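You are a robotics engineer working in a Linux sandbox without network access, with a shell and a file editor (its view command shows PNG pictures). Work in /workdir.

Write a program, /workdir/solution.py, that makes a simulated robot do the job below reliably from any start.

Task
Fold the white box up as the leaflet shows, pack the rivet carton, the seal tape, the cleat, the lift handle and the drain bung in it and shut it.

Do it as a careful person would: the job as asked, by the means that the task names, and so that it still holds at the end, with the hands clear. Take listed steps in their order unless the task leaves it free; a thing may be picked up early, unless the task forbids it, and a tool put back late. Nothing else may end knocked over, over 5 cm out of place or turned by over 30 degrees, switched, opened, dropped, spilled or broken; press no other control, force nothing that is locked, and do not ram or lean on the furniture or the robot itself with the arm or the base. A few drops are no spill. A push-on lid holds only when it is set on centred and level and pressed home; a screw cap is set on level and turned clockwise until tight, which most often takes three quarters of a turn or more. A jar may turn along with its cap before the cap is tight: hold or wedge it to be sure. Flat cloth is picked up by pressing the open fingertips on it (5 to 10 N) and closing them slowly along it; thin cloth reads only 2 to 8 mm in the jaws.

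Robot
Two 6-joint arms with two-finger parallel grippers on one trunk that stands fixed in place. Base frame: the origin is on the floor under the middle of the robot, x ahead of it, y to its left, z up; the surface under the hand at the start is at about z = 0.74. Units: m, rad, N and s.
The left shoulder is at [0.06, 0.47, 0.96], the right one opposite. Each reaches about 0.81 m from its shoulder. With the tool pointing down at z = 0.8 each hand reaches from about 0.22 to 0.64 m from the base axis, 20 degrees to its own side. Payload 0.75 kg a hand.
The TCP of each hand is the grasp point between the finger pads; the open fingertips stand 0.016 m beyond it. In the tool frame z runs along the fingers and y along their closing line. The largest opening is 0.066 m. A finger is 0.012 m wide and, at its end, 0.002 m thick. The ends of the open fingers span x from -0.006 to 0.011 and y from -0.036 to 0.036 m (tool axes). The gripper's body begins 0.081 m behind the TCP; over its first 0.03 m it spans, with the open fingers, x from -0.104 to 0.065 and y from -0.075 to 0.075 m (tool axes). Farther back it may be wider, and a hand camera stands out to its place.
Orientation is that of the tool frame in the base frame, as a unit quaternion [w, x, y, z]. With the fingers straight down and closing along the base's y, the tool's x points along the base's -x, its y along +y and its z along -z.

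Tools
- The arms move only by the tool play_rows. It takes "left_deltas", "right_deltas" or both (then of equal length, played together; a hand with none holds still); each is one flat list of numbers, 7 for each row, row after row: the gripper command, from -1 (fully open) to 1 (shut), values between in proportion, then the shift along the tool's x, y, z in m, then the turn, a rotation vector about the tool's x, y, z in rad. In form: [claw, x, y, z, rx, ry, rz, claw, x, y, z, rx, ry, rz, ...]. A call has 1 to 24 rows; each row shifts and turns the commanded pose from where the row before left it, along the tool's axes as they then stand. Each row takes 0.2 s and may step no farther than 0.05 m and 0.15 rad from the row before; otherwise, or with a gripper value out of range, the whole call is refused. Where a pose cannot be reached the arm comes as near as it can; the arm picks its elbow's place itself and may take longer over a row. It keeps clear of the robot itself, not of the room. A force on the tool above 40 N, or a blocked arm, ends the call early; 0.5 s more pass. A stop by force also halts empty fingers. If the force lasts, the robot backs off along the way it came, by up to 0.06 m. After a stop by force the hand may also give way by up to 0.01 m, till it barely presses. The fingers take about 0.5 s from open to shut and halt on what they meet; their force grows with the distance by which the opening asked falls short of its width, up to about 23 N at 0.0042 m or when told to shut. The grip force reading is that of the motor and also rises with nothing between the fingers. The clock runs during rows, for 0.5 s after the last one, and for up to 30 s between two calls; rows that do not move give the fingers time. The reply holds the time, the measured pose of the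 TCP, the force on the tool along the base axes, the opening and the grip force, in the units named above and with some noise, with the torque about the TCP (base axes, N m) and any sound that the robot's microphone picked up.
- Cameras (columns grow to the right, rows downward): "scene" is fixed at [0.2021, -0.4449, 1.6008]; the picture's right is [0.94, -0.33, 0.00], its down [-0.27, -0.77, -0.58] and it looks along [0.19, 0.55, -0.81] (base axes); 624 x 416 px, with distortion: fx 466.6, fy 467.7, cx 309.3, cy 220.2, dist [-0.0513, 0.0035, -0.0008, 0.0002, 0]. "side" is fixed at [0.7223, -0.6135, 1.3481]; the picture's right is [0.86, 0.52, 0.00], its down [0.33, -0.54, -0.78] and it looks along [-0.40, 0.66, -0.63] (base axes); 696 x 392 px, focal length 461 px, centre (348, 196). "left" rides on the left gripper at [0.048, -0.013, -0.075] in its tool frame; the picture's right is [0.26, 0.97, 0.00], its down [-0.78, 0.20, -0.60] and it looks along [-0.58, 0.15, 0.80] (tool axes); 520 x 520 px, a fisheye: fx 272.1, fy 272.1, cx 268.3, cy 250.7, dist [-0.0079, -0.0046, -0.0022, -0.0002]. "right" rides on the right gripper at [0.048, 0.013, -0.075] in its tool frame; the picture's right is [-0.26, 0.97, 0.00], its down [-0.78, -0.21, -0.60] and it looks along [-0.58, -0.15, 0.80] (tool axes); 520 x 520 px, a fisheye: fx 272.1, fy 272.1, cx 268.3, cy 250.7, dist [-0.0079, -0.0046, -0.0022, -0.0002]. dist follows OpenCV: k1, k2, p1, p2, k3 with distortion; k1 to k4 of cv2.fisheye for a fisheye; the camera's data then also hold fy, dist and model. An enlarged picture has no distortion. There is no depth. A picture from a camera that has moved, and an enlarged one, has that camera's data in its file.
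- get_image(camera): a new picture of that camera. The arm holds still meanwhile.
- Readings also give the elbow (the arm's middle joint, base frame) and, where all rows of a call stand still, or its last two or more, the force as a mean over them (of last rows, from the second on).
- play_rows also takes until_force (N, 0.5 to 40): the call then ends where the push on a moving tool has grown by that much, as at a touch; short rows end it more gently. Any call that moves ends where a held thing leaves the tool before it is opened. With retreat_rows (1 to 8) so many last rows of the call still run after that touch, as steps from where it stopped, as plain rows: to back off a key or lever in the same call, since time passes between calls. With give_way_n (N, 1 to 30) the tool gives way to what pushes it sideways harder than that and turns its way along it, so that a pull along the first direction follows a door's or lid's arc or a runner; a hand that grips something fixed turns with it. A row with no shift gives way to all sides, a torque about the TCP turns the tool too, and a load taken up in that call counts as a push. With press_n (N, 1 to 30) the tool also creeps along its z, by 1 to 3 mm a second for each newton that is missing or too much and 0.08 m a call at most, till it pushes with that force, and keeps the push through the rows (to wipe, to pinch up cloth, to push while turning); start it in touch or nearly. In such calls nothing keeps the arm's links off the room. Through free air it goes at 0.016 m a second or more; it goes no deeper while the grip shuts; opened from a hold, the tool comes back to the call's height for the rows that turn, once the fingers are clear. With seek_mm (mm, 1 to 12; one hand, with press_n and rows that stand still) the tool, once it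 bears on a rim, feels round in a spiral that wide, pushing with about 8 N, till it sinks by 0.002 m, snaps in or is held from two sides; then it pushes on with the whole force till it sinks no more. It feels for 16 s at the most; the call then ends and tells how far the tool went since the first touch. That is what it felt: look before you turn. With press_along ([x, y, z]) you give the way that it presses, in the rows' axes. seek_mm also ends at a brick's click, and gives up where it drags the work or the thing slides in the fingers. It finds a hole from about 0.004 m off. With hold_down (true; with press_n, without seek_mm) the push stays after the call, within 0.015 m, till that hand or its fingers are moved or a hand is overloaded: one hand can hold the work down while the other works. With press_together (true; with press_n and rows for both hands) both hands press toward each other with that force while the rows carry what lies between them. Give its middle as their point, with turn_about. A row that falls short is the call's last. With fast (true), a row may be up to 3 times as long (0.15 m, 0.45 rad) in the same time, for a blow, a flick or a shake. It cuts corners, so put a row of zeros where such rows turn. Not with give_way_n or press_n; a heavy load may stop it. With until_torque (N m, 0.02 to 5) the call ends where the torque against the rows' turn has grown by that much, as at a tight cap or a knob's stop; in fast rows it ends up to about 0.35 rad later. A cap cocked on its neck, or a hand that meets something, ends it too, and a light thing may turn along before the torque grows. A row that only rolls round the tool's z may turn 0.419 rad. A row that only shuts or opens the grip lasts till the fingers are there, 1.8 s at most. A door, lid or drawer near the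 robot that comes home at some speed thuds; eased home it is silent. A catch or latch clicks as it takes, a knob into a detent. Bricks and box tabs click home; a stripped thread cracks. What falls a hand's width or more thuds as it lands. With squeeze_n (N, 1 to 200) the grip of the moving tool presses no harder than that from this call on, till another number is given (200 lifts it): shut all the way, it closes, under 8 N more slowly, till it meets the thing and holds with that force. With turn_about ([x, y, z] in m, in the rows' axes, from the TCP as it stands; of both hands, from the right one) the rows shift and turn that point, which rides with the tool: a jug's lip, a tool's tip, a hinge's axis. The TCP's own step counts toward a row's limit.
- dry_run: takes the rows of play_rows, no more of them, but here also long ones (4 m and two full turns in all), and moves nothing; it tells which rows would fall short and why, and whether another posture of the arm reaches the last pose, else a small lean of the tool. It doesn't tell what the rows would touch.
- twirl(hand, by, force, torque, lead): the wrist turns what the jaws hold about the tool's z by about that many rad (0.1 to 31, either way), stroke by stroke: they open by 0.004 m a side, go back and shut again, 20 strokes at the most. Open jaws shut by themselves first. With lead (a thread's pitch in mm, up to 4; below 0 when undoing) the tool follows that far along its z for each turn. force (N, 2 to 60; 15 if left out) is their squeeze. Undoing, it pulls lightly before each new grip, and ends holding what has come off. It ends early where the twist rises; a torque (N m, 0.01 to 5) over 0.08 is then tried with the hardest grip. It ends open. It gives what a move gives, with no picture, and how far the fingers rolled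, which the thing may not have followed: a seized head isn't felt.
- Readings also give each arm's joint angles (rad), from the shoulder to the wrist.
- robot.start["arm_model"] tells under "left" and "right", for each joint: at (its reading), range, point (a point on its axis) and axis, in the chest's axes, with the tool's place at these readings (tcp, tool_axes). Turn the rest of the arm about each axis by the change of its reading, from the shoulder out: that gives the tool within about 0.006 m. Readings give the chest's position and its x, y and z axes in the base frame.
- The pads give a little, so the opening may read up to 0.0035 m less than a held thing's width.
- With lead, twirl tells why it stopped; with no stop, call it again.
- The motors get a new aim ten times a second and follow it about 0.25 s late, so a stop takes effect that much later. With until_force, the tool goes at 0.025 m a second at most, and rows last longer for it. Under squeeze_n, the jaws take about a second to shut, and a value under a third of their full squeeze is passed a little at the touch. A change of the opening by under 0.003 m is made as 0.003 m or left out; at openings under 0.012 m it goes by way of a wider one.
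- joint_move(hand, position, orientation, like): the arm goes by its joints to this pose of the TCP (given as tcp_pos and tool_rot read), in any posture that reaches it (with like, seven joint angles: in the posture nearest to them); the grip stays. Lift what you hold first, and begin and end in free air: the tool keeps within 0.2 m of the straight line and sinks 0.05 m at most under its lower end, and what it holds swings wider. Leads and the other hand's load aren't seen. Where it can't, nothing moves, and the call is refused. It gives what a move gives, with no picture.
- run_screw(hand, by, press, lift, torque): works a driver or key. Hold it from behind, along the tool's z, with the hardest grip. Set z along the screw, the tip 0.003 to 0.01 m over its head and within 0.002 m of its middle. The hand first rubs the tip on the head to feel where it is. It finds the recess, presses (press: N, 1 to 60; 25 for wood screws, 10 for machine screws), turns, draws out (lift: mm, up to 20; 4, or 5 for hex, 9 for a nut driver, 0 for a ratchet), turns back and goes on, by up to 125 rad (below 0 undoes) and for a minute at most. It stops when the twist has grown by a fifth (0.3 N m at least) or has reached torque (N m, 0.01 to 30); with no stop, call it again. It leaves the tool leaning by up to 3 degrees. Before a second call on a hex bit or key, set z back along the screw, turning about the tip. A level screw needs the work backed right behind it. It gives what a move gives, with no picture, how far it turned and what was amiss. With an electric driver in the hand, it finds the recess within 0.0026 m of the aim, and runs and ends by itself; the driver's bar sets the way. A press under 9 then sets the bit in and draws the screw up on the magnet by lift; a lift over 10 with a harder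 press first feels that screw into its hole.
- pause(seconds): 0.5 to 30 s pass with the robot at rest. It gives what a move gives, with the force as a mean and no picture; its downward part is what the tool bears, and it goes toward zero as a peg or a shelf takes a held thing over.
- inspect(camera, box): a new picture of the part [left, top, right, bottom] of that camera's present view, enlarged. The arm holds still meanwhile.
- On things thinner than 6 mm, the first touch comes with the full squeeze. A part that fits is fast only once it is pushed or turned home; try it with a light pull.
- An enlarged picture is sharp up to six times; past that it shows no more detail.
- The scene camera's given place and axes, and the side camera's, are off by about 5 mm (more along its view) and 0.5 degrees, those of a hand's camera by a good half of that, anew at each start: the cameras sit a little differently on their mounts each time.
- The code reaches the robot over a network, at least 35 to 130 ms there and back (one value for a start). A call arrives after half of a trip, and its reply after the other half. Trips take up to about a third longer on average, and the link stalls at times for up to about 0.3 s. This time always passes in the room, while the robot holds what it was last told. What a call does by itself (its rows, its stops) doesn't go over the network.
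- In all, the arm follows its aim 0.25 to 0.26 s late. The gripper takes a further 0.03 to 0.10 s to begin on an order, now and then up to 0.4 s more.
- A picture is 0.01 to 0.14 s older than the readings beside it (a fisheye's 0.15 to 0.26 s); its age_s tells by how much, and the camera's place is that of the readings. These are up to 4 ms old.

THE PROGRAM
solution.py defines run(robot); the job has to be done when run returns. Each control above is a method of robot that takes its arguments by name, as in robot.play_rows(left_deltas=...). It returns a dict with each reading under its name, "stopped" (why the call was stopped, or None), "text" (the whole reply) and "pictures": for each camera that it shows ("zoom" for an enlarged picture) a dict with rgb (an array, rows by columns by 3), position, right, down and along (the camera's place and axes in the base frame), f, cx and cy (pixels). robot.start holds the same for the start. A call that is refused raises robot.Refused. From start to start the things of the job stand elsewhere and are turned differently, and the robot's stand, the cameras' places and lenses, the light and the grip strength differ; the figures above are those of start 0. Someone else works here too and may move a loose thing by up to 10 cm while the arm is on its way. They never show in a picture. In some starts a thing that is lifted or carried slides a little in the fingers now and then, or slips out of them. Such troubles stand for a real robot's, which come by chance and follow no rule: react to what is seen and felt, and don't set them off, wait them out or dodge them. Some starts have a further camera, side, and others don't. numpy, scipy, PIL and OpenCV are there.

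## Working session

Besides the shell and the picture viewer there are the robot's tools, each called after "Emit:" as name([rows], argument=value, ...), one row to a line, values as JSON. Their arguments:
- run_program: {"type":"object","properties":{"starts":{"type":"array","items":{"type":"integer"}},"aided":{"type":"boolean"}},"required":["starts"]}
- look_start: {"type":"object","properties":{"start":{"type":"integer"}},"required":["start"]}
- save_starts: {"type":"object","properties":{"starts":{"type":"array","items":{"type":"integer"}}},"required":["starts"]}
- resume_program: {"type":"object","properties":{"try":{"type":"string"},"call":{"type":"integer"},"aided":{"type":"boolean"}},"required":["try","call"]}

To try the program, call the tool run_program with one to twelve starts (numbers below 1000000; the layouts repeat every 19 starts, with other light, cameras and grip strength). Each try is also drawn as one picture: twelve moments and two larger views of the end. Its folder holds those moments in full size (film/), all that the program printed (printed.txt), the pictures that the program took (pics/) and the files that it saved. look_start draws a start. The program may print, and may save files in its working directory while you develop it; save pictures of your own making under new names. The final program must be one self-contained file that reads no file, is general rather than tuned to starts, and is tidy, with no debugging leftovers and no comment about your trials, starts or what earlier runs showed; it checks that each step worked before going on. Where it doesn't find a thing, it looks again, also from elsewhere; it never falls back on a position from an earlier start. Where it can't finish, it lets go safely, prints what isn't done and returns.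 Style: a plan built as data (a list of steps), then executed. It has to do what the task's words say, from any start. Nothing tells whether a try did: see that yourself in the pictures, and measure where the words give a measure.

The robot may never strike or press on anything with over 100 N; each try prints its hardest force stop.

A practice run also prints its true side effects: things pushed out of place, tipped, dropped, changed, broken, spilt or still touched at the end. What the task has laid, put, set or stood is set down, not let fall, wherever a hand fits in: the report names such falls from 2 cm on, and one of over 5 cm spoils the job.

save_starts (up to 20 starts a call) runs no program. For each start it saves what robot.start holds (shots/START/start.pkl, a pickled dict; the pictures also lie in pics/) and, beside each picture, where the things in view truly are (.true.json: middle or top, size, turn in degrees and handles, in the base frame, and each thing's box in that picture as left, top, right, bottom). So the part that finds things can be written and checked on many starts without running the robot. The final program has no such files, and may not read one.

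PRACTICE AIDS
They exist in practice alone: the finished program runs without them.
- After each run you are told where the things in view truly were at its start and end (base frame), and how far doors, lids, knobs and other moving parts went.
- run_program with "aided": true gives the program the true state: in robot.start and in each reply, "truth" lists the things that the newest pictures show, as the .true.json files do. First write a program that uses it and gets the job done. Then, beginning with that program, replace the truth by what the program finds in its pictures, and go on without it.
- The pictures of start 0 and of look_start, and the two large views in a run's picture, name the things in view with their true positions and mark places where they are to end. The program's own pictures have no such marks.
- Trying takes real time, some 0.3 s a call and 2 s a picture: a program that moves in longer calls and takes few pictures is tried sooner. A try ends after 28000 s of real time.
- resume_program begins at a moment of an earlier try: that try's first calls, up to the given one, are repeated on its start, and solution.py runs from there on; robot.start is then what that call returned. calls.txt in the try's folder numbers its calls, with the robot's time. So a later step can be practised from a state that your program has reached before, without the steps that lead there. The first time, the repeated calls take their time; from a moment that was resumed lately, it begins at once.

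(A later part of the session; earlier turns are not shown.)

```bash
cd /workdir && python3 - <<'E'
exec(open('/workdir/dev/ed.py').read())
put('body','''
def off_deck(balls):
    d = np.column_stack([balls[:, 0] - DECK_FRONT, np.maximum(DECK_BOTTOM - balls[:, 2], balls[:, 2] - DECK_TOP)])
    return (np.linalg.norm(np.maximum(d, 0), axis=1) + np.minimum(d.max(1), 0) - balls[:, 3]).min()


def off_pedestal(hand, balls):
    """The spare room between a hand and the pedestal under its own shoulder."""
    p = balls[balls[:, 3] == 0]
    return (np.linalg.norm(p[:, :2] - shoulder(hand)[:2], axis=1) - np.interp(p[:, 2], [0.9, 0.92], [0.102, 0.092])).min()
''')
ed('body','h + " deck": off_deck(b) - 0.012,\n                    h + " table": b[2 * len(FINGER):, 2].min() - TABLE + 0.0,',
 'h + " deck": min(off_deck(b) - 0.012, off_pedestal(h, b)),\n                    h + " table": b[2 * len(FINGER):, 2].min() - TABLE,')
ed('job','''        rig.ground.mark(self.loose_things())
        self.make_room(lambda box: [{"left": lid_raise(box)[::3], "right": from_front(box, -100, 40)},
                                    {"left": [lid_push(box, a, 90) for a in (60, 84)],
                                     "right": [flap_push(box, 60, 66, 10), from_front(box, -62, 62)]}])
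''','''        def paths(box):
            return [{"left": lid_raise(box)[::3], "right": from_front(box, -100, 40)},
                    {"left": [lid_push(box, a, 90) for a in (60, 84)],
                     "right": [flap_push(box, 60, 66, 10), from_front(box, -62, 62)]}]

        rig.ground.mark(self.loose_things())
        if self.box["lid"] < 20:  # a lid that is bent already leaves no room for taking the tray by a side
            self.make_room(paths)
''')
E
grep -n "on_plane\|read_joints" dev/base.py dev/vision.py dev/things.py dev/job.py dev/rig.py dev/devtools.py dev/off.py; cat dev/dry.py; cat dev/final.py
```

```text
dev/base.py:65:def read_joints(reply, hand):
dev/base.py:164:    def on_plane(self, px, z):
# python3 dev/dry.py STARTS : runs the plan with a perfect fake robot in the true world; prints places and clearance warnings
import sys,types,os
os.makedirs('/tmp/dry',exist_ok=True); src=open('/workdir/solution.py').read(); os.chdir('/tmp/dry')
exec(compile(src,'/workdir/solution.py','exec')); exec(open('/workdir/dev/world.py').read())
OUT=[]
def print(*a,**k):
    if a[0].startswith('  ??'):
        if a[2][0]<-2: OUT.append(f"[{a[2][0]} {a[2][1]} {a[3]}]")
    elif 'place' in a[0]: OUT.append(f"{JOB.step}:{a[1]}>{a[3]}@{','.join(str(int(x)) for x in a[4])}"+(str(a[5]) if a[3]<0 else ''))
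    elif 'plan' in a[0]: OUT.append(a[1][0]+('' if a[3] else '>'))
    else: OUT.append(' '.join(map(str,a)))
def _move(self,speed,rest,trims,squeeze,**paths):
    self.reply=dict(self.reply); self.robot.n+=1
    self.guard(self.stations({h: p if isinstance(p, list) else [p] for h, p in paths.items()},1))
    for h,p in paths.items():
        for g in p if isinstance(p,list) else [p]:
            if np.abs(self.joints_for(h,g)-self.joints_for(h,self.goal[h])).max()>2.2: OUT.append(f'[jump {h} {where()}]')
            self.goal[h]=g.but(gap=self.goal[h].gap if g.gap is None else g.gap)
        t=fk(h,self.joints_for(h,self.goal[h])); x,y,z,w=Rot.from_matrix(t[:3,:3]).as_quat()
        self.reply.update({h+'_tcp_pos':t[:3,3],h+'_tool_rot':[w,x,y,z]})
    if 'lock_front' in where(): self.clicks=2
def nothing(*a,**k): return True
def require(c,t):
    if not c and 'no hand' in t: raise Trouble(t)
_shift=Job.shift
def shift(self,thing,hand,grip,place):
    self.rig.reply[hand+'_grip_width']=thing.width(grip[0]); return _shift(self,thing,hand,grip,place)
Job.shift=shift
Job.watch=Job.sight=show=peek=compare=Rig.wait=Rig.look=snap=nothing
TRIES=1
UNTIL=int(os.environ.get("U",99))
for s in map(int,sys.argv[1:]):
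    t0=time.time(); spy=Spy(types.SimpleNamespace(start=pickle.load(open(f'/workdir/shots/{s}/start.pkl','rb')),Refused=Exception)); JOB=j=Job(spy); spy.rig=j.rig
    j.box,T=true_world(j.rig,s); j.things={t.name:t for t in T}; j.step=1; j.rig.move(**PARK); OUT.clear()
    experiment(j); builtins.print(s,*OUT,'cpu',round(time.time()-t0),flush=True)
import re,subprocess
src=''.join(open(f'dev/{n}.py').read() for n in open('dev/parts.txt').read().split())
src=re.sub(r'^ *(show|peek|compare|note_thing|note_place|print)\(.*\n','',src,flags=re.M)+open('dev/tail.py').read()
compile(src,'s','exec'); open('solution.py','w').write(src)
import ast,builtins
tree=ast.parse(src); names={n.id for n in ast.walk(tree) if isinstance(n,ast.Name) and isinstance(n.ctx,ast.Load)}
attrs={n.attr for n in ast.walk(tree) if isinstance(n,ast.Attribute)}
defs={n.name for n in ast.walk(tree) if isinstance(n,(ast.FunctionDef,ast.ClassDef))}
stored={n.id for n in ast.walk(tree) if isinstance(n,ast.Name) and isinstance(n.ctx,ast.Store)}
args={n.arg for n in ast.walk(tree) if isinstance(n,ast.arg)}
imps={(a.asname or a.name) for n in ast.walk(tree) if isinstance(n,(ast.Import,ast.ImportFrom)) for a in n.names}
print('undefined',names-defs-stored-args-imps-set(dir(builtins))-{'error'})
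print('unused',sorted(d for d in (defs|imps|stored|args)-names-attrs if not d.startswith('_') and d!='run'))
print(len(src.split('\n')),'lines; longest',max(map(len,src.split('\n'))))
```

```bash
cd /workdir && python3 - <<'E'
exec(open('/workdir/dev/ed.py').read())
cut('base','read_joints','on_plane')
E
cat dev/base.py; python3 dev/mk.py all; (python3 dev/dry.py 0 1 2 3 4 5 6 7 8 9 > /tmp/d1.txt 2>&1 & python3 dev/dry.py 10 11 12 13 14 15 16 17 18 > /tmp/d2.txt 2>&1; wait); cat /tmp/d1.txt /tmp/d2.txt | cut -c1-420
```

```text
import contextlib
import functools
import itertools
import re

import numpy as np
import cv2
from scipy.spatial.transform import Rotation as Rot
from scipy.optimize import least_squares
from scipy.spatial.distance import cdist
from scipy import ndimage

HANDS = ("left", "right")
SIDE = {"left": 1.0, "right": -1.0}
OTHER = {"left": "right", "right": "left"}


def first(pair):
    return pair[0]


def unit(v):
    v = np.asarray(v, float)
    return v / np.linalg.norm(v)


def rotm(v):
    return cv2.Rodrigues(np.asarray(v, float))[0]


def rotv(m):
    return Rot.from_matrix(m).as_rotvec()


def rx(a):
    c, s = np.cos(a), np.sin(a)
    return np.array([[1, 0, 0], [0, c, -s], [0, s, c]])


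def ry(a):
    c, s = np.cos(a), np.sin(a)
    return np.array([[c, 0, s], [0, 1, 0], [-s, 0, c]])


def rz(a):
    c, s = np.cos(a), np.sin(a)
    return np.array([[c, -s, 0], [s, c, 0], [0, 0, 1]])


def pose(p, r):
    t = np.eye(4)
    t[:3, :3], t[:3, 3] = r, p
    return t


def inv(t):
    return pose(-t[:3, :3].T @ t[:3, 3], t[:3, :3].T)


def read_pose(reply, hand):
    w, x, y, z = reply[hand + "_tool_rot"]
    return pose(reply[hand + "_tcp_pos"], Rot.from_quat([x, y, z, w]).as_matrix())


DOWN = np.diag([-1.0, 1.0, -1.0])
UPPER, FORE, HAND = np.array([0.05955, 0.0, 0.3]), 0.3, 0.1998
LIMITS = np.array([[-3.05, 3.05], [-1.81, 1.22], [0.035, 2.95], [-3.05, 3.05], [-1.83, 2.199], [-3.05, 3.05]])


def shoulder(hand):
    return np.array([0.06, 0.47 * SIDE[hand], 0.96])


def chain(hand, q):
    """Tool pose, and a point on each joint's axis with that axis."""
    s = -SIDE[hand]
    r1 = rz(s * q[0])
    r2 = r1 @ ry(q[1])
    r3 = r2 @ ry(q[2])
    r4 = r3 @ rz(s * q[3])
    r5 = r4 @ ry(q[4])
    p0 = shoulder(hand)
    elbow = p0 + r2 @ UPPER
    wrist = elbow + FORE * r3[:, 2]
    points = np.array([p0, p0, elbow, wrist, wrist, wrist])
    axes = np.array([[0, 0, s], r1[:, 1], r1[:, 1], s * r3[:, 2], r4[:, 1], s * r5[:, 2]])
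    return pose(wrist + HAND * r5[:, 2], r5 @ rz(s * q[5])), points, axes


def fk(hand, q):
    return chain(hand, q)[0]


def jacobian(hand, q):
    t, points, axes = chain(hand, q)
    return np.vstack([np.cross(axes, t[:3, 3] - points).T, axes.T])


def ik(hand, t):
    """Joint angles (elbow up, wrist bent forward) for a tool pose; stretched out when it is too far."""
    s = -SIDE[hand]
    w = t[:3, 3] - HAND * t[:3, 2] - shoulder(hand)
    head, d, a = np.arctan2(w[1], w[0]), np.linalg.norm(w), np.linalg.norm(UPPER)
    d = min(d, a + FORE - 1e-4)
    skew = np.arctan2(UPPER[0], UPPER[2])
    q2 = np.arctan2(np.hypot(w[0], w[1]), w[2]) - np.arccos((a * a + d * d - FORE ** 2) / (2 * a * d)) - skew
    q3 = np.pi - np.arccos((a * a + FORE ** 2 - d * d) / (2 * a * FORE)) + skew
    m = (rz(head) @ ry(q2 + q3)).T @ t[:3, :3]
    return np.array([s * head, q2, q3, s * np.arctan2(m[1, 2], m[0, 2]), np.arccos(np.clip(m[2, 2], -1, 1)),
                     s * np.arctan2(m[2, 1], -m[2, 0])])


class Camera:
    """A picture with its lens and its place."""

    def __init__(self, pic):
        self.rgb = np.asarray(pic["rgb"])
        self.f = np.array([pic["f"], pic.get("fy", pic["f"])], float)
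        self.c = np.array([pic["cx"], pic["cy"]], float)
        self.model, self.dist = pic.get("model"), pic.get("dist")
        u, _, vt = np.linalg.svd(np.column_stack([pic["right"], pic["down"], pic["along"]]))
        self.t = pose(pic["position"], u @ vt)

    def lens(self, p):
        """Pixels of points given in the camera's axes."""
        if self.model == "fisheye":
            r = np.maximum(np.hypot(p[..., 0], p[..., 1]), 1e-9)
            th, k = np.arctan2(r, p[..., 2]), self.dist
            t2 = np.minimum(th, 1.6) ** 2
            xy = p[..., :2] * (th * (1 + t2 * (k[0] + t2 * (k[1] + t2 * (k[2] + t2 * k[3])))) / r)[..., None]
        else:
            xy = p[..., :2] / np.maximum(p[..., 2:], 1e-4)
            if self.dist is not None:
                k1, k2, p1, p2, k3 = self.dist
                x, y = np.clip(xy[..., 0], -1.5, 1.5), np.clip(xy[..., 1], -1.5, 1.5)
                r2 = x * x + y * y
                g = 1 + r2 * (k1 + r2 * (k2 + r2 * k3))
                xy = np.stack([x * g + 2 * p1 * x * y + p2 * (r2 + 2 * x * x),
                               y * g + p1 * (r2 + 2 * y * y) + 2 * p2 * x * y], -1)
        return xy * self.f + self.c - 0.5

    def project(self, p):
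        return self.lens((np.asarray(p, float) - self.t[:3, 3]) @ self.t[:3, :3])

    def rays(self, px):
        xy = (np.asarray(px, float).reshape(-1, 2) + 0.5 - self.c) / self.f
        if self.model == "fisheye":
            rd, k = np.maximum(np.hypot(*xy.T), 1e-9), self.dist
            th = rd.copy()
            for _ in range(8):
                t2 = th * th
                th = rd / (1 + t2 * (k[0] + t2 * (k[1] + t2 * (k[2] + t2 * k[3]))))
            d = np.column_stack([xy * (np.sin(th) / rd)[:, None], np.cos(th)])
        else:
            if self.dist is not None:
                xy = cv2.undistortPoints(xy[:, None], np.eye(3), np.asarray(self.dist, float))[:, 0]
            d = np.column_stack([xy, np.ones(len(xy))])
        return (d / np.linalg.norm(d, axis=1)[:, None]) @ self.t[:3, :3].T

def sample(img, px, border=0.0):
    px = np.clip(np.asarray(px, np.float32), -50, 5000)
    flat = px.reshape(-1, px.shape[-2], 2)
    out = cv2.remap(img, flat[..., 0], flat[..., 1], cv2.INTER_LINEAR, borderValue=border)
    return out.reshape(px.shape[:-1] + img.shape[2:])


def find_steps(img, u, n, reach, hidden=None):
    """Where the picture darkens most along the normals n from the pixels u: offset and depth."""
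    s = np.arange(-reach - 1.5, reach + 1.6, 0.5)
    px = u[:, None] + n[:, None] * s[None, :, None]
    profile = sample(img, px)
    fall = profile[:, :-4] - profile[:, 4:]
    if hidden is not None:
        fall = fall * (sample(hidden, px, 1.0)[:, 2:-2] < 0.01)
    s = s[2:-2]
    k = 1 + np.argmax((fall * (1 - 0.4 * (s / (reach + 1)) ** 2))[:, 1:-1], axis=1)
    i = np.arange(len(k))
    a, b, c = fall[i, k - 1], fall[i, k], fall[i, k + 1]
    depth = np.where((b >= a) & (b >= c), b, 0)
    return s[k] + 0.25 * np.clip((a - c) / np.minimum(a - 2 * b + c, -1e-6), -2, 2), depth
0 1:-41>5@300,206,4 1:-3>6@300,206,4 2:-43>4@410,220,-2 7:-6>6@395,201,-6 8:-94>5@375,107,9 13:-5>6@385,107,2 16:-44>5@355,74,-9 r r> r r r r cpu 11
1 1:-6>6@300,206,5 2:-43>4@410,220,-2 7:-6>6@405,201,-9 8:-104>4@365,81,-6 16:1>4@350,88,-10 r r r r> r r cpu 9
2 1:-97>4@300,206,5 1:-31>5@300,206,5 1:0>6@300,206,5 2:-43>4@410,220,-2 7:-6>6@395,201,-6 8:-94>5@375,107,9 13:-5>6@385,107,2 16:-44>5@355,74,-9 r r r> r r r cpu 10
3 1:-45>5@295,199,17 1:-3>6@295,199,17 2:-37>4@410,220,-2 7:-6>6@395,201,-6 8:-94>5@375,107,9 13:-5>6@385,107,2 16:-44>3@330,67,5 r> r r r r r cpu 10
4 1:-115>4@345,246,-5 1:-33>5@345,246,-5 1:0>6@345,246,-5 2:-35>4@410,220,-2 7:-6>5@370,206,0 8:-80>5@345,121,11 10:-27>6@350,121,4 13:-5>6@375,121,0 16:-45>-1@335,100,-4['6 right joints@0', '16 right joints@0', '1 right deck@0', '0 right joints@0', '4 right joints@0'] 16:0>2@335,100,-4 l r 19:0>6@345,126,0 r r> l r cpu 12
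5 1:-73>5@345,239,-17 1:-6>5@345,239,-17 2:-43>4@410,220,-2 7:-6>6@395,201,-6 8:-94>5@375,107,9 13:-5>6@385,107,2 16:-44>5@350,74,-27 r r r r r 22:-5>6@355,67,-15 cpu 9
6 1:-130>4@300,206,7 1:-42>5@300,206,7 1:-2>6@300,206,7 2:-43>4@410,220,-2 7:-6>6@395,201,-6 8:-94>5@375,107,9 13:-5>6@385,107,2 16:-44>5@355,74,-9 r r r r r cpu 9
7 1:-47>5@305,206,17 1:-4>6@305,206,17 2:-37>4@410,220,-2 7:-6>6@390,201,-7 8:-96>5@355,107,6 13:-4>6@375,107,0 16:-34>3@330,67,5 r r r> r r r cpu 10
8 1:-161>4@300,206,5 1:-55>5@300,206,5 1:-5>6@300,206,5 2:-43>4@410,220,-2 7:-6>6@395,201,-6 8:-94>5@375,107,9 13:-5>6@385,107,2 16:-44>5@355,74,-9 r r r> r r r cpu 10
9 1:-43>5@285,267,5 1:-28>6@285,267,5 1:-7>6@285,267,5 2:-43>-4@380,253,6['1 left deck@0', '-2 right joints@0'] 2:-2>0@380,253,6 2:-2>0@380,253,6 6:-13>4@360,267,-6 7:-20>5@315,246,-4 8:-114>1@305,147,13 [-6 right deck roll_front>pinch_front>let_go] 10:-40>5@325,140,-5 16:-22>-4@325,140,-5['-3 right joints@0', '9 right joints@0', '-10 right deck@0', '-22 right joints@0', '-15 right joints@0'] r r 19:0>6@335,154,5 l> 
10 1:-26>5@315,220,17 2:-30>4@410,220,-2 7:-6>6@405,201,-9 8:-104>5@345,100,0 16:-5>2@330,67,5 r> r r r l r cpu 9
11 1:-116>1@375,260,-21 1:-23>2@375,260,-21 2:-25>2@455,213,-21 5:-22>6@450,239,-29 7:-22>4@430,201,-15 8:-125>3@405,100,9 16:-65>-4@405,100,9['-37 right joints@0', '5 right joints@0', '8 right joints@0', '-65 right joints@0', '-24 right joints@0'] 17:-4>5@385,159,17 l [-3 left joints pack>shift>shift] [-3 left joints pack>shift>shift] r> 18:-3>5@385,213,17 l r> l l l 22:-26>6@365,194,9 cpu 18
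12 1:-59>5@345,246,-5 1:-5>6@345,246,-5 2:-32>4@410,220,-2 7:-6>5@435,180,-7 8:-91>5@385,107,11 13:-5>6@395,107,4 16:-54>1@345,100,-9 r r r l r cpu 10
13 1:-54>5@300,206,5 1:-6>6@300,206,5 2:-43>4@410,220,-2 7:-6>6@405,201,-9 8:-104>5@345,100,0 16:-5>5@345,67,-2 r r r> r r r cpu 9
14 1:-9>5@345,260,-13 2:-42>3@395,220,5 6:-4>6@375,220,-2 8:-99>5@320,114,4 [-3 right deck roll_front>pinch_front>let_go] 10:-24>6@345,114,-5 16:-6>0@355,100,-17 16:1>3@355,100,-17 l> l 18:1>6@330,107,-19 r 19:0>6@335,133,-17 r> l r> l r 22:-2>6@335,121,-9 cpu 13
15 1:-27>6@315,227,17 1:0>6@315,227,17 2:-37>4@410,220,-2 7:-6>6@405,201,-9 8:-104>5@345,100,0 16:-5>1@345,100,-9 r r r> r r l cpu 9
16 1:-108>4@300,206,5 1:-35>5@300,206,5 1:-1>6@300,206,5 2:-43>4@410,220,-2 7:-6>6@395,201,-6 8:-94>5@375,107,9 13:-5>6@385,107,2 16:-44>5@355,74,-9 r> r r r r> r r cpu 11
17 1:-2>5@305,206,17 2:-50>4@410,220,-2 7:-6>5@345,220,-2 8:-91>5@325,114,4 10:-19>6@345,114,2 13:-2>6@345,114,-5 16:-6>1@345,100,-9 r r r r r cpu 9
18 1:-39>5@315,220,15 1:-2>6@315,220,15 2:-37>4@410,220,-2 7:-6>5@345,220,-2 8:-91>5@320,121,7 10:-37>6@345,121,2 13:-5>6@345,121,-5 16:-12>-1@335,107,-6['5 right joints@0', '15 right joints@0', '0 right deck@0', '0 right joints@0', '2 right joints@0'] 16:0>2@335,107,-6 r r 19:0>6@345,133,-2 r r> l l cpu 11
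```

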